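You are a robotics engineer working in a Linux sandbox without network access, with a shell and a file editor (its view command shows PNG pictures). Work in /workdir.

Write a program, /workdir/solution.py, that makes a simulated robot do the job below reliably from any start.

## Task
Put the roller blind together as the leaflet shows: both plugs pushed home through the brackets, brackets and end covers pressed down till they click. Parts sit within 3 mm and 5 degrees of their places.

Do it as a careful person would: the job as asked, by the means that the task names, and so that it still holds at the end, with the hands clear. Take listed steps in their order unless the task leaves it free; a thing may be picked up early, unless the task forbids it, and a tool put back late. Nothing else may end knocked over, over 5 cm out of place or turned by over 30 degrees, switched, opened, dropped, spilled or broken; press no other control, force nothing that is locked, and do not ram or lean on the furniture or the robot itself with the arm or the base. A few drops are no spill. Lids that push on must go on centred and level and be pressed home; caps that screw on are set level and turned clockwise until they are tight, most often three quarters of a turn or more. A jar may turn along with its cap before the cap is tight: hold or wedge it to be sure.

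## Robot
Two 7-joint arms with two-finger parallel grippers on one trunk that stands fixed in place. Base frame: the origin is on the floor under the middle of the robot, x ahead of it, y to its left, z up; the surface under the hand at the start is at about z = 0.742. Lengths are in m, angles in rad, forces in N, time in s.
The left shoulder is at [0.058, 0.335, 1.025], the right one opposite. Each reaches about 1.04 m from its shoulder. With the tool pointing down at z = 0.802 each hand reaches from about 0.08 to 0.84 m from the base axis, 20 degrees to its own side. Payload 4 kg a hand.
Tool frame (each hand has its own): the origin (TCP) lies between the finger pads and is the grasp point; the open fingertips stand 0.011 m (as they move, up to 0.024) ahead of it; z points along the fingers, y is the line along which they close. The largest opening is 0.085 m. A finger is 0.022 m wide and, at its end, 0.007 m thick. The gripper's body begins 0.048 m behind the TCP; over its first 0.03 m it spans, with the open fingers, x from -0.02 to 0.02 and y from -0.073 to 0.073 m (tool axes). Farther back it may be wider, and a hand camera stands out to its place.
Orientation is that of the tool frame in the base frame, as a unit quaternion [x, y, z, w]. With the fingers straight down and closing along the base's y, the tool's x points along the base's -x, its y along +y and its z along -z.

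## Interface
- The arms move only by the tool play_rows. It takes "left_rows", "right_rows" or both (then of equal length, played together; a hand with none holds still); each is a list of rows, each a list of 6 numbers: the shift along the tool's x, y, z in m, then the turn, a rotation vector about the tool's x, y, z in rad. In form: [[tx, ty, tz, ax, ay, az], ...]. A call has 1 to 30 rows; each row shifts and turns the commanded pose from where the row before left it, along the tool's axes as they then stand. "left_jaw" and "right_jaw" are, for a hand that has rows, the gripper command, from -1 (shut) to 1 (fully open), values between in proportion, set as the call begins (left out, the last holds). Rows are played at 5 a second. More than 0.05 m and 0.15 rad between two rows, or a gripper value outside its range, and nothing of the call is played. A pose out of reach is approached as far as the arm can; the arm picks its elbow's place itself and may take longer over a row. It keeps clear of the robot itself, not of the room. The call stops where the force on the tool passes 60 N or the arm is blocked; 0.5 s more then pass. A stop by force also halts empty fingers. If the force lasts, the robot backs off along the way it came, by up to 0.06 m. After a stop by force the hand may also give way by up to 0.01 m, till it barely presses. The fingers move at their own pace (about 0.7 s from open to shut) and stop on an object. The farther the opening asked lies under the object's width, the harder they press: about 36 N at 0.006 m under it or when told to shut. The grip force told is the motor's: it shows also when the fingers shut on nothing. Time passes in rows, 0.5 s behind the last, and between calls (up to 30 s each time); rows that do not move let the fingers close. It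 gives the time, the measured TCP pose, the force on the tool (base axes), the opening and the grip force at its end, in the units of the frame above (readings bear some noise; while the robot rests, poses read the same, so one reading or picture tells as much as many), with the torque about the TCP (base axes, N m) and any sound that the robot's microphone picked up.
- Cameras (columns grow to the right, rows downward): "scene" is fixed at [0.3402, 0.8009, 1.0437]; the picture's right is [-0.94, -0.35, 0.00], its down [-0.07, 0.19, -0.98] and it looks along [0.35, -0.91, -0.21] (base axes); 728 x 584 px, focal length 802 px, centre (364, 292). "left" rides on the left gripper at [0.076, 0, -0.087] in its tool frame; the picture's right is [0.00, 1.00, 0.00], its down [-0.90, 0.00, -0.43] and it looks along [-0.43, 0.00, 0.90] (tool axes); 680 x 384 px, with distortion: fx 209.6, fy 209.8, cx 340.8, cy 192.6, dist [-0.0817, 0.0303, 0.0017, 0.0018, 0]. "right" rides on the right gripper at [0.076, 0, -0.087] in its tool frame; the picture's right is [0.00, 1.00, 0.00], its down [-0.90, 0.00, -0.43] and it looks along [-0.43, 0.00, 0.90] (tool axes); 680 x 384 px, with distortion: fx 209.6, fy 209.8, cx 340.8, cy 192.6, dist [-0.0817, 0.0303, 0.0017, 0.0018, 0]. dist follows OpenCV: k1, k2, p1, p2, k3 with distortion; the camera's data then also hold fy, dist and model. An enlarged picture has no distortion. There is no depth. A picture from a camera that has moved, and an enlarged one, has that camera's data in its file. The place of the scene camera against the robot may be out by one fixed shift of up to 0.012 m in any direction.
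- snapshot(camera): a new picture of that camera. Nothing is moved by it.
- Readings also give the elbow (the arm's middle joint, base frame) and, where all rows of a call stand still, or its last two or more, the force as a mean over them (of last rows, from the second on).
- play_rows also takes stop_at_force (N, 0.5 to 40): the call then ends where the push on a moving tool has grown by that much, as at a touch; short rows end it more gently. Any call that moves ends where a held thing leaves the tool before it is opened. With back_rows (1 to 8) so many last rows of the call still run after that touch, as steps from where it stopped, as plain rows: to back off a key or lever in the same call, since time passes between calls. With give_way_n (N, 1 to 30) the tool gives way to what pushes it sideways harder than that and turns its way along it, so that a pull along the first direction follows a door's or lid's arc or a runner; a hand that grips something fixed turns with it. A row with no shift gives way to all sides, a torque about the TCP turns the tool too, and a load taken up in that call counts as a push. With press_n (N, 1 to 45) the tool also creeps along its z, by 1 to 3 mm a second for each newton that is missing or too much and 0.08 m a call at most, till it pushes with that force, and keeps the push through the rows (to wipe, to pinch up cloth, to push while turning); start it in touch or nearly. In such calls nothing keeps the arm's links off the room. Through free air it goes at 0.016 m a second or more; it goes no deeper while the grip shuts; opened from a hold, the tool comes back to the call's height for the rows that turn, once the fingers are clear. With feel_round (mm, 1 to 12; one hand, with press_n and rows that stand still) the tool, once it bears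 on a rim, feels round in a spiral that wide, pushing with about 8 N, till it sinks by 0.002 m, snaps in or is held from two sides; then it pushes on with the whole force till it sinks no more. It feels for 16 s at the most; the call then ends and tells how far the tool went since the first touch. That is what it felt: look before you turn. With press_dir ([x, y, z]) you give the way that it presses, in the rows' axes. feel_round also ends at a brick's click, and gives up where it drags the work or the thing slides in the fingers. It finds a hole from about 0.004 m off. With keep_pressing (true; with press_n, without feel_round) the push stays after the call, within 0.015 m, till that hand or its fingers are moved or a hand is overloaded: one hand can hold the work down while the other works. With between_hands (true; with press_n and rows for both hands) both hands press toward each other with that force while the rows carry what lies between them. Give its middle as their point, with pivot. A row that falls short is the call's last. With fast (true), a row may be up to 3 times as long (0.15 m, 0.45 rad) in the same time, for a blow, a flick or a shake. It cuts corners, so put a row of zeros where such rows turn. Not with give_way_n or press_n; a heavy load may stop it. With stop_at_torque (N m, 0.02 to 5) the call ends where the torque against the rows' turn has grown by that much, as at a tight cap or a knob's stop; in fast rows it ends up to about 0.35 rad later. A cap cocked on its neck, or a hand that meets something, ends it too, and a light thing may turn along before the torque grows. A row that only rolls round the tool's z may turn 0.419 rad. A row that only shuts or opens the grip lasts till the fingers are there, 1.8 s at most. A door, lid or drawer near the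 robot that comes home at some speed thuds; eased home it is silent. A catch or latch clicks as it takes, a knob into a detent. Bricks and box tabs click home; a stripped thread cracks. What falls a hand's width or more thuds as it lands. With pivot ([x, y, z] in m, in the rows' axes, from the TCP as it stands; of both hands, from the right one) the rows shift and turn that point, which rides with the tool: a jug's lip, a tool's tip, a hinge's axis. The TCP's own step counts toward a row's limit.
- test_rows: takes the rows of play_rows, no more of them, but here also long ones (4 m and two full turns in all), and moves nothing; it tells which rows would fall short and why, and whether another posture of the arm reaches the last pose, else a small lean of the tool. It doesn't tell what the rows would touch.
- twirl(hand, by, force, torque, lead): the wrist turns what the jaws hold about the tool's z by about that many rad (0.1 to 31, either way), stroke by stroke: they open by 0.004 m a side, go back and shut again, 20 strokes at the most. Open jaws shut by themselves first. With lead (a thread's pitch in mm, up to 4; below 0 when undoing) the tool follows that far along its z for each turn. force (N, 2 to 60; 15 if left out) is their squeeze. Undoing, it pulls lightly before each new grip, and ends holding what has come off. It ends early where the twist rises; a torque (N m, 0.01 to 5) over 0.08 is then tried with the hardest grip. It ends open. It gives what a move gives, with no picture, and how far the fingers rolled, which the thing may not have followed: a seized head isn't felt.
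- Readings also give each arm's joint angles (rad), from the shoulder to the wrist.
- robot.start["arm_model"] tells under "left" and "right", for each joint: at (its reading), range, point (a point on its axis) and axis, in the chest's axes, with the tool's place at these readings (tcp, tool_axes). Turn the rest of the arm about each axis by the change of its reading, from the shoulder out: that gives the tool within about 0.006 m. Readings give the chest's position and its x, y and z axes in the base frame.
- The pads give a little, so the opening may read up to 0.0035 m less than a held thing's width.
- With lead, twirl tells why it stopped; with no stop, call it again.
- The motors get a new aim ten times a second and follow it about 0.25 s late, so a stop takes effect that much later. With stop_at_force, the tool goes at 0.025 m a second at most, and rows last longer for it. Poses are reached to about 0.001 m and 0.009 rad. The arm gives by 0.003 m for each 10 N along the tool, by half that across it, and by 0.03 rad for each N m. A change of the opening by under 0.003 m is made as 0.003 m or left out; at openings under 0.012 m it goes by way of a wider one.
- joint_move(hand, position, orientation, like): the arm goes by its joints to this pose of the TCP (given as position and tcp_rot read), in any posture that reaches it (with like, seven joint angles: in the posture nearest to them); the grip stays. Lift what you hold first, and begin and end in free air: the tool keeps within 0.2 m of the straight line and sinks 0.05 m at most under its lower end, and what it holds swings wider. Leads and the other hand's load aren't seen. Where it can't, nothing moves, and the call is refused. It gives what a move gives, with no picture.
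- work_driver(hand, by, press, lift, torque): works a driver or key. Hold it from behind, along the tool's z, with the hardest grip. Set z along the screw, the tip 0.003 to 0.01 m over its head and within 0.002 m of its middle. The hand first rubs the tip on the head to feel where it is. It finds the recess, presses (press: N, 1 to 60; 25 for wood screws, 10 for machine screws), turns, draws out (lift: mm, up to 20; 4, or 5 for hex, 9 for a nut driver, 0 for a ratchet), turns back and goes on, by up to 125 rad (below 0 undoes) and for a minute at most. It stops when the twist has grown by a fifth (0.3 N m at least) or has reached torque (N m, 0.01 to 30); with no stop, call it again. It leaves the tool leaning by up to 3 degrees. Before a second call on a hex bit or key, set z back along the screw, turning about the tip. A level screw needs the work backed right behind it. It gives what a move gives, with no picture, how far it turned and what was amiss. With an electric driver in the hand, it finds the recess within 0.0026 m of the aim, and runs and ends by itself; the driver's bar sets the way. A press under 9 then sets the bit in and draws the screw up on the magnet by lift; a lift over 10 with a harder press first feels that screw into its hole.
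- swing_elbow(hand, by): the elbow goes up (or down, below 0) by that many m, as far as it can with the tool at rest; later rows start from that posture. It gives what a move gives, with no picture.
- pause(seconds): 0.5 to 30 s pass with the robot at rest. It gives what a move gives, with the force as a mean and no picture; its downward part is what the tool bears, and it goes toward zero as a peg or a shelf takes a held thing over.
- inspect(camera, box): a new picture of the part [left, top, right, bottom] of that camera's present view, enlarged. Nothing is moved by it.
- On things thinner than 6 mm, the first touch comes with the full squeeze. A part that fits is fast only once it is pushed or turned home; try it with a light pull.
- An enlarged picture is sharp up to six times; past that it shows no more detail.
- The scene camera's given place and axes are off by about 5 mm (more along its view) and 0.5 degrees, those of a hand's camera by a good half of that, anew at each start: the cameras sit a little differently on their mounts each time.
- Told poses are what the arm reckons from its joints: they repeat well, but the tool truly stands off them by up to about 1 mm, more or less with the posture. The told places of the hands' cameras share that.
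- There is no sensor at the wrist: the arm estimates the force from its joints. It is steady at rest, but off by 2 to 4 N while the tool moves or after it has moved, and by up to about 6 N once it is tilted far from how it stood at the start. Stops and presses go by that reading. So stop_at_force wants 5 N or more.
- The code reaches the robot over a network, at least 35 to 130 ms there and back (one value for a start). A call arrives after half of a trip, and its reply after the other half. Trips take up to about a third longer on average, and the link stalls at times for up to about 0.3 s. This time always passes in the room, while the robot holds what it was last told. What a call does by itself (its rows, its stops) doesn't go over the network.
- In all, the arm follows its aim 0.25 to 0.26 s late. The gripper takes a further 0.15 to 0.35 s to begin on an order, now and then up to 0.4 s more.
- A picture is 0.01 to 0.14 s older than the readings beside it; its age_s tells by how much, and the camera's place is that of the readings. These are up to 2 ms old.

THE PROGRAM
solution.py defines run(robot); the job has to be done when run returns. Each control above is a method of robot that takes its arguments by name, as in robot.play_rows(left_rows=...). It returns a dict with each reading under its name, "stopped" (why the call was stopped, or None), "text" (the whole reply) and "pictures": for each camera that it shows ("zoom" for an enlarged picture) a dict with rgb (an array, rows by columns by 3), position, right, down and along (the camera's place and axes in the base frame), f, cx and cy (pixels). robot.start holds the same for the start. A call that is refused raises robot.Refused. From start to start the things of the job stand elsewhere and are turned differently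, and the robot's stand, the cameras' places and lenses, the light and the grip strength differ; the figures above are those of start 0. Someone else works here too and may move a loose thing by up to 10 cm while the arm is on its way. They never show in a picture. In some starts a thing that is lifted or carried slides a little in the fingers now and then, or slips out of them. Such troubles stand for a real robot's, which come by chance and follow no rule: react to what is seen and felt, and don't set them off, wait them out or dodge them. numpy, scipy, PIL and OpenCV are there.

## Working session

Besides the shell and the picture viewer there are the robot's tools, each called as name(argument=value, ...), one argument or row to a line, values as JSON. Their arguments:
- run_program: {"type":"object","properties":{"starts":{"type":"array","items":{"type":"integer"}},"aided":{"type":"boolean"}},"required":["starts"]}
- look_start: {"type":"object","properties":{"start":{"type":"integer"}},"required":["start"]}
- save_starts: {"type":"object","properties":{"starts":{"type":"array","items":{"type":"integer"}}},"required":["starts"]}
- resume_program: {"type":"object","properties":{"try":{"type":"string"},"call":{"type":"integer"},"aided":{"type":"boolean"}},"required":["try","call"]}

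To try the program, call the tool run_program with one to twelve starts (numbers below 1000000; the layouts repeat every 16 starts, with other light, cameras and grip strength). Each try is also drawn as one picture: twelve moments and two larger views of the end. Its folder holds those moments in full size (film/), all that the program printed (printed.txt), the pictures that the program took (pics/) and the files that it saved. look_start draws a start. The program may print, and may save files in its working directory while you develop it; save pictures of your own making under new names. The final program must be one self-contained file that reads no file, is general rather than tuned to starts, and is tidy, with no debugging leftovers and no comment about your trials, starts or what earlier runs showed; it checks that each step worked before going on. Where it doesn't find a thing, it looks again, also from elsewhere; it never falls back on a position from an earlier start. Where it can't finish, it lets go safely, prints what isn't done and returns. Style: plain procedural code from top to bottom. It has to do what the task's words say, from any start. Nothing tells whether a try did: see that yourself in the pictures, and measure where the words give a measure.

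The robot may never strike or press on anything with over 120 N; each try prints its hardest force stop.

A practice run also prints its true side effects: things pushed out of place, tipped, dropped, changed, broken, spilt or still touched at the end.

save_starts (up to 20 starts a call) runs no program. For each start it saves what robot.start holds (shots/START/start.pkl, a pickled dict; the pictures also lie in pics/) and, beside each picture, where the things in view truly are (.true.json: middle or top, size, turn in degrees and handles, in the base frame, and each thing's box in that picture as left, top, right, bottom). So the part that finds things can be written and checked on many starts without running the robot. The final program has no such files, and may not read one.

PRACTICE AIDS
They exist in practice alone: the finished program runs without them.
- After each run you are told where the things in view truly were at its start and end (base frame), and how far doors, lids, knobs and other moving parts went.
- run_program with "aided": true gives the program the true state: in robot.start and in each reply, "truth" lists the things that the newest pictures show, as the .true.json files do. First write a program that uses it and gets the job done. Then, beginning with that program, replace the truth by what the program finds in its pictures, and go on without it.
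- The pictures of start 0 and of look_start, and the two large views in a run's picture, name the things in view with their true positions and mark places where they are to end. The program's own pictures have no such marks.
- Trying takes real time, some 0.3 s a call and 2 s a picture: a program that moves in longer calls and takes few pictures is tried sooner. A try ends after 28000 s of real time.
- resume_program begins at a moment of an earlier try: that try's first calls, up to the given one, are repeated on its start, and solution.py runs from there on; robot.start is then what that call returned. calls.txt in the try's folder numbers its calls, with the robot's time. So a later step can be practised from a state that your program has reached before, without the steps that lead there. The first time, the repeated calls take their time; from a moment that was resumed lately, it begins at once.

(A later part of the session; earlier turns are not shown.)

```bash
cd /workdir && cat src/a_head.py src/b_shapes.py src/c_fit.py
```

```text
"""Puts the roller blind together: brackets, roller, spring plug, idle plug, end covers.

Parts are found by fitting their edges to enlarged pictures of the hand cameras. Poses are
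4 x 4 matrices in the base frame, lengths are in m, angles in rad and forces in N.
"""
import functools
import itertools
from types import SimpleNamespace as Record

import cv2
import numpy as np
from scipy import linalg, ndimage
from scipy.spatial.transform import Rotation

MM = 0.001
DEG = np.pi / 180
X, Y, Z = np.eye(3)
HANDS = ("left", "right")
OTHER = {"left": "right", "right": "left"}
SIDE = {"left": 1, "right": -1}


class Failed(Exception):
    """A step could not be done."""


class NoWay(Failed):
    """An arm could not get to a pose."""


# ---------------------------------------------------------------- geometry

def rot(vector):
    return Rotation.from_rotvec(vector).as_matrix()


def rotvec(matrix):
    return Rotation.from_matrix(matrix).as_rotvec()


def frame(place=(0, 0, 0), axes=np.eye(3)):
    pose = np.eye(4)
    pose[:3, :3], pose[:3, 3] = axes, place
    return pose


def inv(pose):
    return frame(-pose[:3, :3].T @ pose[:3, 3], pose[:3, :3].T)


def apply(pose, points):
    return np.asarray(points) @ pose[:3, :3].T + pose[:3, 3]


def shifted(pose, by):
    return frame(pose[:3, 3] + by, pose[:3, :3])


def unit(vectors):
    return vectors / (np.linalg.norm(vectors, axis=-1, keepdims=True) + 1e-12)


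def wrap(angle):
    return (angle + np.pi) % (2 * np.pi) - np.pi


def heading(vector):
    return np.arctan2(vector[1], vector[0])


def level(pose):
    return frame(pose[:3, 3], rot(heading(pose[:3, 0]) * Z))


def centre(item):
    return apply(item.pose, (item.form.points.min(axis=0) + item.form.points.max(axis=0)) / 2)


def apart(a, b):
    """The distance and the angle between two poses."""
    return np.linalg.norm(a[:3, 3] - b[:3, 3]), np.linalg.norm(rotvec(a[:3, :3].T @ b[:3, :3]))


# ---------------------------------------------------------------- the robot

SHOULDERS = {hand: np.array([0.058, 0.335 * SIDE[hand], 1.025]) for hand in HANDS}
UPPER_ARM, FOREARM, WRIST_TO_TOOL, TRUNK_CLEARANCE = 0.4208, 0.3143, 0.3095, 0.11
JOINT_LIMITS = np.array([3.054, 2.199, 3.054, 2.531, 3.054, 2.042, 3.054])
WIDEST = 0.085
CAMERA = frame((0.076, 0, -0.087), rot(-25.5 * DEG * Y) @ rot(90 * DEG * Z))
PIXEL_MIDDLE = 0.5
STILL = [0.0] * 6

state = Record()


# ---------------------------------------------------------------- shapes of the parts

def loft(rings, caps=(True, True)):
    """Edges of the skin over polygons that follow each other along x.

    An edge is (start, end, normal of one face, normal of the other). Polygons that run
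    counter-clockwise in y and z make a body, clockwise ones a hole.
    """
    rings = np.array(rings, float)
    ahead = np.roll(rings, -1, axis=1)
    faces = unit(np.cross(ahead[:-1] - rings[:-1], rings[1:] - rings[:-1]))
    edges = []
    for j in range(rings.shape[1]):
        sides = [-X, *faces[:, j], X]
        for i in range(len(rings)):
            if (i > 0 or caps[0]) and (i < len(rings) - 1 or caps[1]):
                edges.append((rings[i, j], ahead[i, j], sides[i], sides[i + 1]))
            if i > 0:
                edges.append((rings[i - 1, j], rings[i, j], faces[i - 1, j - 1], faces[i - 1, j]))
    return edges


def prism(outline, start, end, caps=(True, True)):
    return loft([[(x, *corner) for corner in outline] for x in (start, end)], caps)


def circle(radius, height=0.0):
    angles = np.arange(40) * np.pi / 20
    return np.c_[radius * np.cos(angles), height + radius * np.sin(angles)]


def lathe(profile, caps=(True, True)):
    return loft([[(x, *corner) for corner in circle(radius)] for x, radius in profile], caps)


def block(low, high):
    return prism([(low[1], low[2]), (high[1], low[2]), (high[1], high[2]), (low[1], high[2])], low[0], high[0])


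def brick(low, high):
    """A convex solid: the normals and the offsets of its faces."""
    return np.r_[np.eye(3), -np.eye(3)], np.r_[high, np.negative(low)]


def drum(start, end, radius):
    normals = np.c_[np.zeros(20), circle(1.0)[::2]]
    return np.r_[normals, [X, -X]], np.r_[np.full(20, 0.987 * radius), end, -start]


def shape(edges, solids, spacing=2.0):
    """Points along the edges, and the solids that may hide them. Takes mm, gives m."""
    rows = []
    for start, end, first, second in edges:
        length = np.linalg.norm(end - start)
        count = max(1, round(length / spacing + 0.01))
        rows += [np.r_[start + (end - start) * (k + 0.5) / count, (end - start) / length, first, second, length / count]
                 for k in range(count)]
    return packed(np.array(rows) * ([MM] * 3 + [1] * 9 + [MM]), [(normals, offsets * MM) for normals, offsets in solids])


def packed(rows, solids):
    return Record(rows=rows, points=rows[:, :3], tangents=rows[:, 3:6], first=rows[:, 6:9], second=rows[:, 9:12],
                  lengths=rows[:, 12], sharp=np.sum(rows[:, 6:9] * rows[:, 9:12], axis=1) < 0.8, solids=solids)


def joined(pieces):
    """One shape out of shapes at poses."""
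    rows = [np.c_[apply(pose, form.points), form.rows[:, 3:12] @ np.kron(np.eye(3), pose[:3, :3].T), form.lengths] for form, pose in pieces]
    return packed(np.vstack(rows), [(normals @ pose[:3, :3].T, offsets + normals @ pose[:3, :3].T @ pose[:3, 3])
                                    for form, pose in pieces for normals, offsets in form.solids])


def rail_shape(length=200.0, width=28.0, height=12.0, slot=174.6, slot_x=3.5, slot_y=18.5):
    """Origin in the middle of the top face, x along the rail."""
    edges = block((-length, -width, -height), (length, width, 0))
    for x in (-slot, slot):
        corners = np.array([(x - slot_x, -slot_y, 0), (x + slot_x, -slot_y, 0), (x + slot_x, slot_y, 0), (x - slot_x, slot_y, 0)])
        edges += [(corners[k - 1], corners[k], Z, Z) for k in range(4)]
    return shape(edges, [brick((-length, -width, -height), (length, width, 0))])


def bracket_shape(thick=3.0, width=21.7, height=44.7, wide=20.0, narrow=10.9, hole=13.5, axis=23.0, tab=18.0, depth=8.0):
    """Origin in the middle between its shoulders, x through the hole, y toward the widely rounded corner."""
    halves = [[(tab, -depth), (tab, 0), (width, 0)] + [(width - r + r * np.cos(a), height - r + r * np.sin(a))
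                                                       for a in np.linspace(0, np.pi / 2, 7)] for r in (wide, narrow)]
    edges = prism(halves[0] + [(-y, z) for y, z in halves[1][::-1]], -thick, thick) + prism(circle(hole, axis)[::-1], -thick, thick)
    solids = [brick((-thick, -tab, -depth), (thick, tab, axis - hole)), brick((-thick, hole, 0), (thick, width, height - wide)),
              brick((-thick, -width, 0), (thick, -hole, height - narrow)), brick((-thick, -hole, axis + hole), (thick, 5, height - 1))]
    return shape(edges, solids, 1.5)


def plug_shape(length, shaft=12.9, head=19.55, thick=12.0, lead=3.0, tip=9.8):
    """Origin in the middle of the head's inner face, x toward the tip."""
    edges = lathe([(-thick, head - 0.8), (0.8 - thick, head), (0, head)])
    edges += lathe([(0, shaft), (length - lead, shaft), (length, tip)], (False, True))
    return shape(edges, [drum(0.8 - thick, 0, head), drum(0, length - lead, shaft)], 1.5)


def roller_shape(length=170.8, cloth=160.0, radius=22.0, tube=14.8):
    """Origin in the middle, x along the tube."""
    edges = lathe([(-cloth, radius), (cloth, radius)])
    edges += lathe([(-length, tube), (-cloth, tube)]) + lathe([(cloth, tube), (length, tube)])
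    return shape(edges, [drum(-cloth, cloth, radius), drum(-length, length, tube)], 2.5)


def cover_shape(thick=11.9, width=25.55, height=25.5, gap=16.0, roof=15.45, wall=2.5, lip=2.5):
    """Origin in the middle, x along the rail, z toward the closed end."""
    half = [(gap, roof), (gap, -height), (width, -height), (width, height)]
    face = half + [(-y, z) for y, z in half[::-1]]
    edges = [edge for edge in prism(face, -thick, thick) if edge[0][0] == edge[1][0] or abs(edge[0][1]) > gap + 1]
    solids = [brick((-thick, -width, height - wall), (thick, width, height))]
    for side in (-1, 1):
        span = sorted((side * (width - wall), side * width))
        solids.append(brick((-thick, span[0], -height), (thick, span[1], height)))
        x = sorted((side * (thick - lip), side * thick))
        solids += [brick((x[0], -width, roof), (x[1], width, height)), brick((x[0], gap, -height), (x[1], width, height)),
                   brick((x[0], -width, -height), (x[1], -gap, height))]
    return shape(edges, solids, 1.5)


def fingertip(opening):
    """How far the fingertips stand ahead of the TCP."""
    return 0.011 + 0.0533 * (np.sqrt(1 - ((opening / 2 - 0.0052) / 0.057) ** 2) - 0.756)


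def pads_shape(opening, width=11.0, thick=6.5, length=37.5, corner=5.0):
    """Both finger pads, in the tool's frame."""
    half, tip = opening / 2 / MM, fingertip(opening) / MM
    side = [(width, tip - length)] + [(width - corner * (1 - np.cos(a)), tip - corner * (1 - np.sin(a)))
                                      for a in np.linspace(0, np.pi / 2, 7)]
    spans = (-half - thick, -half), (half, half + thick)
    edges = [edge for span in spans for edge in prism(side + [(-y, z) for y, z in side[::-1]], *span)]
    solids = [brick((low, -width, tip - length), (high, width, tip - corner)) for low, high in spans]
    pads = shape([edge for edge in edges if max(edge[0][2], edge[1][2]) > tip - length + 1], solids, 1.5)
    return joined([(pads, frame(axes=rot(np.pi / 2 * Z)))])


@functools.cache
def hand_boxes(opening):
    """Boxes (lowest and highest corner, in the tool's axes) that hold the fingers, the gripper, the camera and the wrist."""
    tip, half = fingertip(opening) / MM, opening / 2 / MM
    knuckle = max(half + 30, 62)
    finger = [((-11, half, tip - 38), (11, half + 7.5, tip)), ((-7.5, half + 7, tip - 46), (7.5, half + 13, tip - 12)),
              ((-19.5, half - 1, tip - 60), (19.5, half + 13, tip - 45)), ((-14, half + 10, tip - 62), (14, half + 31, tip - 47)),
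              ((-20, max(half - 15, 1), -50), (20, knuckle, tip - 60)), ((-20, 0, -80), (20, knuckle, -48))]
    mirrored = [((low[0], -high[1], low[2]), (high[0], -low[1], high[2])) for low, high in finger]
    bulk = [((-40, -45, -160), (40, 45, -80)), ((-48, -48, -330), (48, 48, -160)), ((-64, -22, -130), (-30, 22, -80)),
            ((40, -48, -185), (80, 48, -145)), ((45, -22, -125), (102, 22, -74))]
    return np.array(finger + mirrored + bulk) * MM


RAIL, BRACKET, ROLLER, COVER = rail_shape(), bracket_shape(), roller_shape(), cover_shape()
SPRING_PLUG, IDLE_PLUG = plug_shape(55.0), plug_shape(28.0)
RAIL_TOP = np.array([(x, y, z) for x in range(-150, 151, 6) for y, z in ((-14, 4), (0, 0), (14, 4))]) * MM
SUNK_BRACKET = packed(BRACKET.rows[BRACKET.points[:, 2] > 0.1 * MM], BRACKET.solids)

# ---------------------------------------------------------------- fitting shapes to pictures

def make_view(hand, picture, hiders):
    """An enlarged picture as brightness and two colour contrasts, with its camera."""
    level = np.float32(state.lens[hand]["rgb"].mean())
    logs = np.log(cv2.GaussianBlur(picture["rgb"].astype(np.float32), (0, 0), 0.8 if level > 30 else 1.2) * 95 / level + 12)
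    red, green, blue = np.moveaxis(logs, 2, 0)
    image = np.dstack([logs.mean(axis=2), 3 * (blue - (red + green) / 2), 2 * (red - green)])
    axes = Rotation.from_matrix(np.array([picture["right"], picture["down"], picture["along"]]).T).as_matrix()
    return Record(hand=hand, image=image, told=frame(picture["position"], axes), f=picture["f"],
                  centre=np.array([picture["cx"], picture["cy"]]) - PIXEL_MIDDLE, shift=np.eye(4), hiders=hiders)


def camera_of(view):
    return view.told @ state.mount[view.hand] @ view.shift


def pixels(view, points):
    """Where points given in the camera's axes lie in the picture."""
    return points[..., :2] / np.maximum(points[..., 2:], 1e-3) * view.f + view.centre


def sample(image, where):
    flat = where.reshape(-1, 2).astype(np.float32)
    grid = np.pad(flat, ((0, -len(flat) % 512), (0, 0))).reshape(-1, 512, 2)
    values = cv2.remap(image, grid, None, cv2.INTER_LINEAR, borderMode=cv2.BORDER_REPLICATE)
    return values.reshape(-1, *image.shape[2:])[:len(flat)].reshape(*where.shape[:-1], *image.shape[2:])


def in_picture(view, where, margin):
    return np.all((where > margin) & (where < np.array(view.image.shape[1::-1]) - 1 - margin), axis=-1)


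def hidden(points, eye, solids, margin):
    """Which points lie behind one of the solids, these grown by margin."""
    covered = np.zeros(len(points), bool)
    for normals, offsets in solids:
        room = offsets + margin - points @ normals.T
        rate = (eye - points) @ normals.T
        crossing = room / np.where(np.abs(rate) < 1e-12, 1e-12, rate)
        enter = np.where(rate < 0, crossing, 0).max(axis=1)
        leave = np.where(rate >= 0, crossing, 1).min(axis=1)
        covered |= np.maximum(enter, 0) < np.minimum(leave, 1)
    return covered


def outline(form, pose, view, hiders=None):
    """The edge points of a shape that face the camera, with their outward normals in the picture.

    With hiders (solids, their pose, a margin), only those in the picture and not behind these.
    """
    camera = camera_of(view)
    to_camera = inv(camera) @ pose
    eye = inv(to_camera)[:3, 3]
    sight = unit(eye - form.points)
    first, second = np.sum(sight * form.first, axis=1), np.sum(sight * form.second, axis=1)
    rim = first * second < 0
    seen = apply(to_camera, form.points)
    keep = (rim | form.sharp & (np.minimum(first, second) > 0) | (first == second) & (first > 0.1)) & (seen[:, 2] > 0.03)
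    index = np.flatnonzero(keep & (in_picture(view, pixels(view, seen), 4) | (hiders is None)))
    index = index[~hidden(form.points[index], eye, form.solids, -0.15 * MM)]
    for solids, place, margin in hiders or []:
        index = index[~hidden(apply(inv(place) @ pose, form.points[index]), apply(inv(place), camera[:3, 3]), solids, margin)]
    across = np.cross(sight[index], form.tangents[index])
    lengths = form.lengths[index] * np.linalg.norm(across, axis=1)
    across *= np.where(np.sum(across * (form.first + form.second)[index], axis=1) < 0, -1, 1)[:, None]
    normals = unit((across @ to_camera[:3, :3].T)[:, :2])
    return Record(index=index, seen=seen[index], where=pixels(view, seen[index]), normals=normals,
                  lengths=lengths, rim=rim[index])


def find_edges(item, view, tolerance, others):
    """Looks across each edge of a body for the edge in the picture, about tolerance far."""
    edge = outline(item.form, item.pose, view, view.hiders + [(other.form.solids, other.pose, 0.3 * MM) for other in others])
    if len(edge.index) < 5:
        return None
    scale = view.f / np.median(edge.seen[:, 2])
    spread = max(tolerance * scale, 1.0)
    steps = np.arange(-int(2 * spread + 3), int(2 * spread + 3) + 1)
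    along = edge.normals[:, ::-1] * [1, -1] * max(0.35 * MM * scale, 0.7)
    where = edge.where[:, None] + steps[None, :, None] * edge.normals[:, None]
    profile = sum(sample(view.image, where + k * along[:, None]) for k in (-1, 0, 1)) / 3
    slope = np.linalg.norm(np.gradient(ndimage.gaussian_filter1d(profile, 0.6 + 0.06 * spread, axis=1), axis=1), axis=2)
    slope *= in_picture(view, where, 1)
    left, middle, right = slope[:, :-2], slope[:, 1:-1], slope[:, 2:]
    merit = (middle >= left) * (middle > right) * middle ** 2 / (middle + 0.08) ** 1.5 * np.exp(-0.5 * (steps[1:-1] / spread) ** 2)
    rows, best = np.arange(len(merit)), merit.argmax(axis=1)
    left, middle, right = left[rows, best], middle[rows, best], right[rows, best]
    offset = steps[1:-1][best] + np.clip(0.5 * (right - left) / np.maximum(2 * middle - left - right, 1e-6), -1, 1)
    target = edge.where + offset[:, None] * edge.normals
    edge.planes = unit(np.c_[edge.normals, -np.sum(edge.normals * (target - view.centre), axis=1) / view.f])
    edge.strength = (merit.max(axis=1) > 0) * middle ** 2 / (middle ** 2 + 0.025 ** 2)
    edge.noise = np.hypot(0.15 * MM, 0.5 / scale)
    edge.miss = np.abs(offset) / scale
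    return edge


def body(form, pose, spread, axes=np.eye(3)):
    """A shape that may lie spread far from a pose, along and about the given axes."""
    return Record(form=form, pose=pose, spread=np.array(spread), axes=axes)


def fit(bodies, views, start, mount_play=0.0):
    """Moves bodies till their edges lie on those in the views, looking about start far for them.

    The first view sets the frame, the others may shift a little against it. With mount_play, the
    mount of the views' camera is corrected too: it may turn, and shift that far as seen at the TCP.
    Each body is given the length of its edges in view and the share of it that was found.
    """
    blocks = [(item.pose, np.kron(np.eye(2), item.axes), item.spread) for item in bodies]
    for view in views:
        view.shift = np.eye(4)
        slack = 1e-3 if view is views[0] else 1 if view.hand == views[0].hand else 3
        blocks.append((np.eye(4), np.eye(6), slack * np.repeat([0.5 * MM, 0.06 * DEG], 3)))
    calibrate = [views[0].hand] if mount_play else []
    about_tcp = np.eye(6)
    about_tcp[3:, :3] = np.cross(np.eye(3), inv(CAMERA)[:3, 3])
    blocks += [(state.mount[hand], about_tcp, np.repeat([mount_play, 0.4 * DEG], 3)) for hand in calibrate]
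    prior = linalg.block_diag(*[basis @ np.diag(spread ** -2) @ basis.T for _, basis, spread in blocks])
    tolerances = [start * 0.6 ** k for k in range(12) if start * 0.6 ** k > 0.35 * MM] + [0.35 * MM] * 2
    for tolerance in tolerances:
        found = [(i, j, edge) for i, item in enumerate(bodies) for j, view in enumerate(views)
                 if (edge := find_edges(item, view, tolerance, [other for other in bodies if other is not item]))]
        for _ in range(3):
            poses = [item.pose for item in bodies] + [view.shift for view in views] + [state.mount[hand] for hand in calibrate]
            errors = [np.r_[now[:3, 3] - then[:3, 3], rotvec(now[:3, :3] @ then[:3, :3].T)] for now, (then, _, _) in zip(poses, blocks)]
            normal, pull = prior.copy(), prior @ np.concatenate(errors)
            for i, j, edge in found:
                camera, pose = camera_of(views[j]), bodies[i].pose
                arms = bodies[i].form.points[edge.index] @ pose[:3, :3].T
                seen = apply(inv(camera), arms + pose[:3, 3])
                miss = np.sum(seen * edge.planes, axis=1)
                planes = edge.planes @ camera[:3, :3].T
                rates = np.zeros((len(miss), len(blocks), 6))
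                rates[:, i] = np.c_[planes, np.cross(arms, planes)]
                rates[:, len(bodies) + j] = -np.c_[edge.planes, np.cross(seen, edge.planes)]
                if calibrate:
                    rates[:, -1] = rates[:, len(bodies) + j]
                rates = rates.reshape(len(miss), -1)
                weights = edge.strength * edge.lengths / (8 * MM) / edge.noise ** 2
                weights /= (1 + (miss / max(0.8 * tolerance, 1.5 * edge.noise)) ** 2) ** 2
                normal += rates.T @ (rates * weights[:, None])
                pull += rates.T @ (weights * miss)
            steps = -np.linalg.solve(normal, pull).reshape(-1, 6)
            poses = [frame(pose[:3, 3] + step[:3], rot(step[3:]) @ pose[:3, :3]) for pose, step in zip(poses, steps)]
            for item in bodies:
                item.pose = poses.pop(0)
            for view in views:
                view.shift = poses.pop(0)
            state.mount.update(zip(calibrate, poses))
    for i, item in enumerate(bodies):
        edges = [edge for k, _, edge in found if k == i]
        matched = sum(np.sum(edge.lengths * edge.strength * np.exp(-0.5 * (edge.miss / (2 * edge.noise)) ** 2)) for edge in edges)
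        item.length = sum(edge.lengths.sum() for edge in edges)
        item.share = matched / max(item.length, 0.03)
        item.doubt = np.sqrt(np.diag(np.linalg.inv(normal)))[6 * i:6 * i + 6]
    return bodies[0]
```

```bash
cd /workdir && cat src/d_kinds.py src/f_handle.py
```

```text
# ---------------------------------------------------------------- the parts: how they lie, are held and sit

FULL, HALF = 2 * np.pi, np.pi
GREY_BLUENESS = -0.28
GREY, DARK = [(-0.9, 2), (0.4, 9), (-0.7, 0.15)], [(-9, -0.3), (0.5, 9), (-0.7, 0.15)]
BLUE, ORANGE = [(-1.2, 1), (0.9, 9), (-9, 0.05)], [(-2, 0.5), (-99, -0.3), (0.3, 9)]
GREY_OR_BLUE = [(-1.2, 2), (0.4, 9), (-9, 0.15)]
LEFT_END, RIGHT_END = -1, 1
RAIL_HEIGHT, SLOT, BRACKET_SEAT, CRADLE, AXIS = 12 * MM, 174.6 * MM, 1.5 * MM, 22.3 * MM, 24.5 * MM


def rest(form, height, pitch=0.0, roll=0.0, turn=FULL, middle=(0, 0, 0), lay=False):
    """A way to rest on the table: the origin height mm up, the middle over the z axis.
    It looks the same after turn. With lay, the part may be put down that way."""
    axes = rot(pitch * DEG * Y) @ rot(roll * DEG * X)
    return Record(form=form, pose=frame((height * Z - axes @ middle * [1, 1, 0]) * MM, axes), turn=turn, lay=lay)


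def leanings(form, pitches, rolls=1):
    """Ways in which a part may lean on something."""
    middle = (form.points.min(axis=0) + form.points.max(axis=0)) / 2 / MM
    angles = [(pitch, roll) for pitch in pitches for roll in np.arange(0, 360, 360 / max(1, round(rolls * np.cos(pitch * DEG))))]
    return [rest(form, -np.min(form.points @ (rot(pitch * DEG * Y) @ rot(roll * DEG * X))[2]) / MM, pitch, roll, middle=middle)
            for pitch, roll in angles]


def grasps(tip, closing, angle, width, opening, seats=True):
    """Two grasps, with the camera on either side. The fingertips end at tip (mm) and point along -z,
    turned by an angle about the line of closing. With seats, the part can be fitted in that grasp."""
    pointing = rot(angle * DEG * closing) @ -Z
    place = np.multiply(tip, MM) - fingertip(width * MM) * pointing
    return [Record(pose=frame(place, np.c_[np.cross(way, pointing), way, pointing]), width=width * MM, opening=opening * MM,
                   give=4 * MM, seats=seats) for way in (closing, -closing)]


def bracket_grasps():
    found = []
    for angle in (0, 15, -15, 30, -30):
        found += grasps((0, 21 * np.sin(angle * DEG), 38 - 21 * np.cos(angle * DEG)), X, angle, 6, 30)
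    for side in (-1, 1):
        found += grasps((side * 7.3, 0, 9), Y, side * 38, 43.4, 62) + grasps((-side * 1.2, 0, 13), Y, side * 90, 43.4, 62, False)
        for wall in (-14.8, 14.8):
            found += grasps((-side * 1.2, wall, 23), Y, side * 90, 13.8, 22.5, False)
    return found


def plug_grasps():
    return grasps((-12.5, 0, -7), Y, 0, 39.1, 56) + grasps((-9.5, 0, -7), Y, -45, 39.1, 56) + grasps((14, 0, -2), Y, 45, 25.8, 56, False)


def cover_grasps():
    found = grasps((0, 0, -3), Y, 0, 51.1, 70)
    for angle in (38, 65, 90, 115, 135, 147):
        tip = (11 * abs(np.cos(angle * DEG)) - 9, 0, -6 * np.cos(angle * DEG))
        found += grasps(tip, Y, angle, 51.1, 70, angle < 45)
    return found + grasps((0, 11, 11), X, -45, 23.8, 45, False)


ROLLS = [frame(axes=rot(angle * DEG * X)) for angle in range(0, 360, 10)]
SAME, TURNED = np.eye(4), frame(axes=rot(np.pi * Z))
PITCHES = np.linspace(-90, 90, 9)
KINDS = {
    "bracket": Record(form=BRACKET, radius=0.025, colour=DARK, twins=[SAME], grasps=bracket_grasps(),
                      rests=[rest(SUNK_BRACKET, 13.8)] + [rest(BRACKET, 3, pitch, middle=18 * Z, lay=True) for pitch in (90, -90)],
                      leanings=leanings(BRACKET, PITCHES, 14)),
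    "roller": Record(form=ROLLER, radius=0.17, colour=BLUE, twins=ROLLS + [TURNED @ roll for roll in ROLLS],
                     grasps=grasps((0, 0, -9), Y, 0, 44, 66)[:1], rests=[rest(ROLLER, 24.5, turn=HALF)],
                     leanings=leanings(ROLLER, (0, 3, 6, 10))),
    "spring plug": Record(form=SPRING_PLUG, radius=0.035, colour=ORANGE, twins=ROLLS, grasps=plug_grasps(),
                          rests=[rest(SPRING_PLUG, 19.4, 7.3, middle=20 * X, lay=True),
                                 rest(SPRING_PLUG, 12, -90, turn=0.1), rest(SPRING_PLUG, 55, 90, turn=0.1)],
                          leanings=leanings(SPRING_PLUG, range(-75, 76, 15))),
    "idle plug": Record(form=IDLE_PLUG, radius=0.025, colour=GREY, twins=ROLLS, grasps=plug_grasps(),
                        rests=[rest(IDLE_PLUG, 18.9, 14.9, middle=8 * X, lay=True),
                               rest(IDLE_PLUG, 12, -90, turn=0.1), rest(IDLE_PLUG, 28, 90, turn=0.1)],
                        leanings=leanings(IDLE_PLUG, range(-75, 76, 15))),
    "cover": Record(form=COVER, radius=0.03, colour=GREY, twins=[SAME, TURNED], grasps=cover_grasps(),
                    rests=[rest(COVER, 11.9, 90, lay=True), rest(COVER, 25.5, turn=HALF, lay=True),
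                           rest(COVER, 25.5, 0, 90), rest(COVER, 25.5, 0, 180, HALF)],
                    leanings=leanings(COVER, PITCHES[4:], 16)),
}
STEPS = [("bracket", LEFT_END), ("bracket", RIGHT_END), ("roller", 0), ("spring plug", LEFT_END), ("idle plug", RIGHT_END),
         ("cover", LEFT_END), ("cover", RIGHT_END)]


def on_rail():
    """The steps whose parts are on the rail, the last one perhaps not yet secured."""
    return STEPS[:len(state.fitted) + state.placed]


def seat_of(name, end):
    """Where a part belongs, in the rail's frame: x toward the robot's right, y away from the robot."""
    if name == "bracket":
        return frame((end * SLOT, 0, BRACKET_SEAT))
    if name == "roller":
        left, right = (AXIS if plug in on_rail() else CRADLE for plug in STEPS[3:5])
        return frame((left + right) / 2 * Z, rot((left - right) / (2 * SLOT) * Y))
    if name == "cover":
        return frame((end * (SLOT + 6 * MM), 0, 25.5 * MM))
    return frame((end * (SLOT + 3 * MM), 0, AXIS)) @ (SAME if end == LEFT_END else TURNED)


def way_out(name, end):
    """The direction in which a part leaves its seat, in the rail's axes, and how far the seat still guides it."""
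    return (end * X, KINDS[name].form.points[:, 0].max()) if "plug" in name else (Z, 0.01)


def in_its_seat(place):
    """Whether the part of the present step, with its middle at a place, is in its seat or partly so."""
    name, end = STEPS[len(state.fitted)]
    outward, most = way_out(name, end)
    off = apply(inv(state.rail), place) - centre(Record(form=KINDS[name].form, pose=seat_of(name, end)))
    return np.linalg.norm(off - np.clip(off @ outward, 0, most) * outward) < 4 * MM


def assembly():
    """The rail with the parts that have been fitted to it."""
    return joined([(RAIL, SAME)] + [(KINDS[name].form, seat_of(name, end)) for name, end in state.fitted])

# ---------------------------------------------------------------- taking parts up and putting them down

def easiest(hand, name, pose, held, opening, obstacles):
    """The cost and the pose of the easiest of a part's twins for a hand that holds it as held."""
    poses = [pose @ twin for twin in KINDS[name].twins]
    costs = [effort(hand, twin @ inv(held), opening, obstacles) for twin in poses]
    return min(costs), poses[int(np.argmin(costs))]


def holds_at(name, pose, obstacles, options):
    """For each option (hand, grasp) that can hold a part at a pose: the cost and the part's twin."""
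    found = {key: easiest(key[0], name, pose, inv(KINDS[name].grasps[key[1]].pose), KINDS[name].grasps[key[1]].opening, obstacles)
             for key in options}
    return {key: value for key, value in found.items() if value[0] < np.inf}


def free_spots(part):
    """Bare places with room for a part, and their costs. They lie among the places where the table has borne something."""
    blobs, _ = ndimage.label(~state.bare)
    distance = np.linalg.norm(MAP - centre(part)[:2], axis=2)
    own = np.isin(blobs, np.setdiff1d(blobs[distance < 0.02], blobs[distance > 0.075]))
    room = ndimage.distance_transform_edt(state.bare | own) * CELL
    hull = cv2.convexHull(np.float32(state.borne)[:, :2].copy())
    places, room, distance = (each[::5, ::5][room[::5, ::5] > KINDS[part.name].radius] for each in (MAP, room, distance))
    outside = np.array([-cv2.pointPolygonTest(hull, place.tolist(), True) for place in places])
    costs = 40 * np.maximum(0.05 - room, 0) + distance + 10 * np.maximum(outside, 0)
    return [(on_table(places)[k], costs[k]) for k in np.argsort(costs) if outside[k] < 0.03][:70]


def fitting_hands(name, end):
    return ["left" if end == LEFT_END else "right"] if "plug" in name else HANDS


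def lay_options(part, end, obstacles):
    """Poses on the table, each with the cost of taking the part from there to its seat, the cheapest first."""
    name, spots = part.name, free_spots(part)
    options = [(hand, k) for hand in fitting_hands(name, end) for k, grasp in enumerate(KINDS[name].grasps) if grasp.seats]
    at_seat = holds_at(name, state.rail @ seat_of(name, end), obstacles, options)
    found = []
    for way in (way for way in KINDS[name].rests if way.lay):
        lays = []
        for (place, crowding), yaw in itertools.product(spots, np.arange(0, way.turn, 30 * DEG)):
            pose = resting(way, place, yaw)
            costs = [cost + at_seat[key][0] for key, (cost, _) in holds_at(name, pose, obstacles, at_seat).items()]
            if costs:
                lays.append(Record(cost=min(costs) + crowding, name=name, form=way.form, pose=pose))
        found += sorted(lays, key=lambda lay: lay.cost)[:200]
    return sorted(found, key=lambda lay: lay.cost)


def rough_grasps(part):
    """Grips from above across a part's middle, each with a cost for how unsure it is: askew, shallow or on corners."""
    points = apply(part.pose, part.form.points)
    leans = [(0, 0)] + [(lean, toward * DEG) for lean in (0.25, 0.5) for toward in range(0, 360, 45)]
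    for yaw, lean in itertools.product(range(0, 360, 10), leans):
        axes = upright(yaw * DEG, *lean)
        local = points[np.abs((points - centre(part)) @ axes[:, 0]) < 0.013] @ axes
        width = np.ptp(local[:, 1])
        touched = [local[np.abs(local[:, 1] - side) < 1.5 * MM] for side in (local[:, 1].min(), local[:, 1].max())]
        ends = np.array([each.mean(axis=0) for each in touched])
        skew, narrow = np.ptp(ends, axis=0)[::2], sum(max(0.012 - np.ptp(each[:, 0]), 0) for each in touched)
        if width < 0.07 and skew[0] < 0.012 and skew[1] < 0.5 * width:
            for depth in (0.01, 0.005, 0.001):
                pose = frame(axes @ (centre(part) @ axes[:, 0], ends[:, 1].mean(), ends[:, 2].max() + depth - fingertip(width)), axes)
                yield (Record(pose=inv(part.pose) @ pose, width=round(width, 3), opening=round(width + 0.014, 3), give=0.5 * width),
                       3 * np.linalg.norm(skew) / width + 60 * (0.01 - depth + narrow))


def ways_on(name, end, obstacles, options, lays):
    """For each option (hand, grasp): the cost of going on from that hold, right to the seat or else by one of the lays."""
    direct = [key for key in options if key[0] in fitting_hands(name, end) and KINDS[name].grasps[key[1]].seats]
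    at_seat = holds_at(name, state.rail @ seat_of(name, end), obstacles, direct)
    found = {key: Record(cost=at_seat.get(key, [np.inf])[0], lay=None) for key in options}
    for lay in lays:
        for key, (cost, _) in holds_at(name, lay.pose, obstacles, [key for key in found if found[key].cost > lay.cost + 1.2]).items():
            found[key] = cheapest([found[key], Record(cost=0.5 * cost + lay.cost + 1.0, lay=lay)])
    return {key: way for key, way in found.items() if way.cost < np.inf}


def cheapest(plans):
    return min(plans, key=lambda plan: plan.cost, default=Record(cost=np.inf))


def plan_from(name, pose, obstacles, ways):
    """The best plan to take a part from a pose and go on in one of some ways."""
    return cheapest(Record(cost=cost + ways[key].cost, hand=key[0], grasp=KINDS[name].grasps[key[1]], twin=inv(pose) @ twin, lay=ways[key].lay)
                    for key, (cost, twin) in holds_at(name, pose, obstacles, ways).items())


def plan_to_clear(part, obstacles, ways):
    """The best plan to carry a part, level as it lies, to where its own grasps get at it."""
    standing = shifted(part.pose, -np.r_[centre(part)[:2], apply(part.pose, part.form.points)[:, 2].min()])
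    picks = [(doubt + max(effort(hand, part.pose @ grasp.pose, opening, obstacles) for opening in (grasp.opening, grasp.width)), hand, grasp)
             for grasp, doubt in rough_grasps(part) for hand in HANDS]
    poses = [(frame(place, rot(yaw * DEG * Z)) @ standing, crowding) for place, crowding in free_spots(part)[::2] for yaw in (0, -60, 60, 180)]
    lays = [Record(cost=crowding + plan_from(part.name, pose, obstacles, ways).cost, name=part.name, form=part.form, pose=pose)
            for pose, crowding in poses]
    return cheapest(Record(cost=2 + cost + lay.cost + effort(hand, shifted(lay.pose, 0.01 * Z) @ grasp.pose, grasp.opening, obstacles),
                           hand=hand, grasp=grasp, twin=SAME, lay=lay)
                    for cost, hand, grasp in sorted(picks, key=lambda pick: pick[0])[:10] for lay in lays)


def plan_pick(part, end):
    """Chooses hand and grasp: one that seats the part, or one that lays it down to be taken again."""
    name, obstacles = part.name, known_points(but=part)
    options = list(itertools.product(HANDS, range(len(KINDS[name].grasps))))
    best = plan_from(name, part.pose, obstacles, ways_on(name, end, obstacles, options, []))
    if best.cost > 2.2:
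        ways = ways_on(name, end, obstacles, options, lay_options(part, end, obstacles))
        best = plan_from(name, part.pose, obstacles, ways)
        if best.cost > 3:
            best = cheapest([best, plan_to_clear(part, obstacles, ways)])
    if best.cost == np.inf:
        raise Failed(f"the {name} is out of reach")
    note('plan', name, best.hand, [k for k, g in enumerate(KINDS[name].grasps) if g is best.grasp], 'cost %.2f' % best.cost, best.lay and show(best.lay.pose))
    return best


def loose_hiders(but=None):
    return [(part.form.solids, part.pose, MM) for part in loose_parts() if part is not but]


def look_at_part(hand, part, margin):
    """A view of a loose part that knows what may hide it."""
    view = look(hand, centre(part), KINDS[part.name].radius + margin)
    view.hiders += [(assembly().solids, state.rail, MM)] + loose_hiders(but=part)
    return view


def refind(part, hand, start):
    """Corrects a loose part's pose by a close look. Tells the share of its edges that were found."""
    view = look_at_part(hand, part, 0.02)
    loose = [10 * MM, 10 * MM, (0.2 if part.name == "roller" else 0.6) * MM, DEG, DEG, 15 * DEG]
    near, far = (fit([body(part.form, part.pose, loose)], [view], reach) for reach in (start, 3 * start))
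    seen = far if far.share > near.share + 0.08 else near
    note('refind', part.name, hand, '%.2f' % seen.share, dd(seen.pose, part.pose), true_off(part.name, seen)); dump('refind', view, [seen])
    if seen.share > 0.55:
        part.pose = seen.pose
    return seen.share


def buried(item, hiders):
    """Whether a body lies partly inside the table or other things, as no real part can."""
    points = apply(item.pose, item.form.points)
    inside = [np.all(apply(inv(place), points) @ normals.T < offsets - 2 * MM, axis=1) for solids, place, _ in hiders for normals, offsets in solids]
    return np.any([points[:, 2] < state.table - 4 * MM, *inside], axis=0).mean() > 0.15


def examine(part, hand):
    """Looks from three sides for a part that may lean on something or lie on it. Tells the share of its edges that were found."""
    kind, place, views = KINDS[part.name], centre(part), []
    for _ in range(3):
        sights = np.reshape([unit(view.told[:3, 3] - place) for view in views], (-1, 3))
        go_to_see(hand, place, 0.22 + kind.radius,
                  lambda eye: 2 * abs(unit(eye - place)[2] - 0.85) + 8 * np.sum(np.maximum(sights @ unit(eye - place) - 0.65, 0)))
        views.append(look_at_part(hand, part, 0.06))
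        add_edge_maps(views[-1])
    places = likely_places(kind, views, cells_near(place, 0.03 * stride(kind)))
    lifted = np.vstack([places + lift * MM * Z for lift in (0, 6, 12)])
    found = search(kind, kind.rests, views, places, 3)
    for item in found:
        item.merit *= 1.1
    found += search(kind, kind.leanings, views, lifted, 5, LEANING)
    found = [item for item in found if item.length > 9 * kind.radius and not buried(item, views[-1].hiders)]
    seen = max(found, key=lambda item: item.merit, default=Record(merit=0))
    if seen.merit < 0.25:
        return 0
    note('examine', part.name, '%.2f %.2f L%.0f' % (seen.share, seen.merit, seen.length / kind.radius), show(seen.pose), true_off(part.name, seen)); [dump('examine', view, [seen]) for view in views]
    part.form, part.pose = seen.form, seen.pose
    return seen.share


def confirmed_part(name, end):
    """A loose part of a kind, once a slanted close look has shown it: one that lies in the way, else the one nearest to an end of the rail."""
    def urgency(part):
        place = apply(inv(state.rail), centre(part))
        return part.rank > 0.3, abs(place[1]) < 0.06, end * place[0]

    while state.found.get(name):
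        part = max(state.found[name][:wanted(name)], key=urgency)
        place = centre(part)
        hand = "left" if place[1] > 0.1 else "right"
        park(OTHER[hand])
        slant = 0.0 if name == "roller" else 0.45
        go_to_see(hand, place, 0.19 + KINDS[name].radius,
                  lambda eye: 2 * abs(unit(eye - place)[2] - 0.85) + 3 * abs(abs(unit(eye - place) @ part.pose[:3, 0]) - slant))
        if refind(part, hand, 3 * MM) > 0.72 or examine(part, hand) > 0.62:
            return part
        state.refuted.append((name, place))
        state.found[name] = [other for other in state.found[name] if other is not part and other.rank > 0.3]
    raise Failed(f"no {name} is to be seen")


def close_on(hand, goal, grasp, name):
    """Lowers the open fingers to a pose and shuts them on a part. Gives the opening that they have without it.
    The fingertips advance as they shut, so near the table they shut no farther than a firm grip needs."""
    glide(hand, shifted(goal, 0.045 * Z))
    feel(hand, goal, 0.005, (10, 13))
    told('down', hand, goal)
    state.mishaps[hand].append(goal)
    if apart(tool(hand), goal)[0] > 4 * MM:
        raise Failed(f"the fingers met something over the {name}")
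    empty = 0.0 if apply(goal, hand_points(0.01))[:, 2].min() > state.table else max(grasp.width - 0.01, 0.0)
    jaws(hand, empty)
    told('grip', hand, goal)
    if gap(hand) < empty + 2 * MM or not -grasp.give < gap(hand) - grasp.width < 2 * MM:
        jaws(hand, grasp.opening)
        raise Failed(f"the fingers missed the {name}")
    state.mishaps[hand].pop()
    return empty


def pick(part, plan):
    hand, grasp = plan.hand, plan.grasp
    park(OTHER[hand])
    rise(hand)
    jaws(hand, grasp.opening)
    goal = part.pose @ plan.twin @ grasp.pose
    travel(hand, shifted(goal, 0.06 * Z), goal)
    if refind(part, hand, 2 * MM) < 0.55:
        raise Failed(f"the {part.name} is not where it was")
    goal = part.pose @ plan.twin @ grasp.pose
    empty = close_on(hand, goal, grasp, part.name)
    held = inv(tool(hand)) @ part.pose @ plan.twin
    held[1, 3] -= (held @ grasp.pose)[1, 3]
    state.grip = Record(hand=hand, name=part.name, form=KINDS[part.name].form, held=held, grasp=grasp, empty=empty, taken_at=goal)
    state.found[part.name] = [other for other in state.found[part.name] if other is not part]
    state.placed = False
    glide(hand, shifted(goal, 0.02 * Z), 0.005)
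    rise(hand)


def release():
    grip, state.grip = state.grip, None
    state.last_seen[grip.name] = tool(grip.hand)[:3, 3]
    jaws(grip.hand, grip.grasp.opening)


def lay_down(goal):
    """Lowers the tool toward a pose till the held part bears on the table, and lets go."""
    hand = state.grip.hand
    travel(hand, shifted(goal, 0.035 * Z), goal)
    for newtons in (6, 8, 11):
        if glide(hand, shifted(goal, -7 * MM * Z), 1.5 * MM, stop_at_force=newtons) and goal is not state.grip.taken_at:
            state.mishaps[hand].append(goal)
            raise Failed(f"nothing bears the {state.grip.name}")
        if tool(hand)[2, 3] < goal[2, 3] + 2 * MM:
            break
    told('laid', hand, goal)
    glide(hand, shifted(tool(hand), 0.5 * MM * Z))
    release()
    rise(hand)


def fetch(part, end):
    """Ends with a part in a grasp in which it can be fitted."""
    for _ in range(3):
        plan = plan_pick(part, end)
        pick(part, plan)
        if plan.lay is None:
            return
        held = state.grip.held
        lay_down(easiest(plan.hand, part.name, plan.lay.pose, held, plan.grasp.opening, known_points())[1] @ inv(held))
        part = plan.lay
        if refind(part, plan.hand, 3 * MM) < 0.62:
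            raise Failed(f"the {part.name} did not stay where it was laid")
    raise Failed(f"the {part.name} can't be taken the right way")


def free_hands():
    """Lifts both hands off whatever they touch. A carried part is put back where it was taken."""
    for hand in sorted(HANDS, key=holds):
        if not holds(hand) and state.reading[f"{hand}_grip_force"] > 3 and gap(hand) > 2 * MM:
            jaws(hand, min(gap(hand) + 0.02, WIDEST))
        rise(hand)
    if state.grip is not None:
        park(OTHER[state.grip.hand])
        lay_down(state.grip.taken_at)
```

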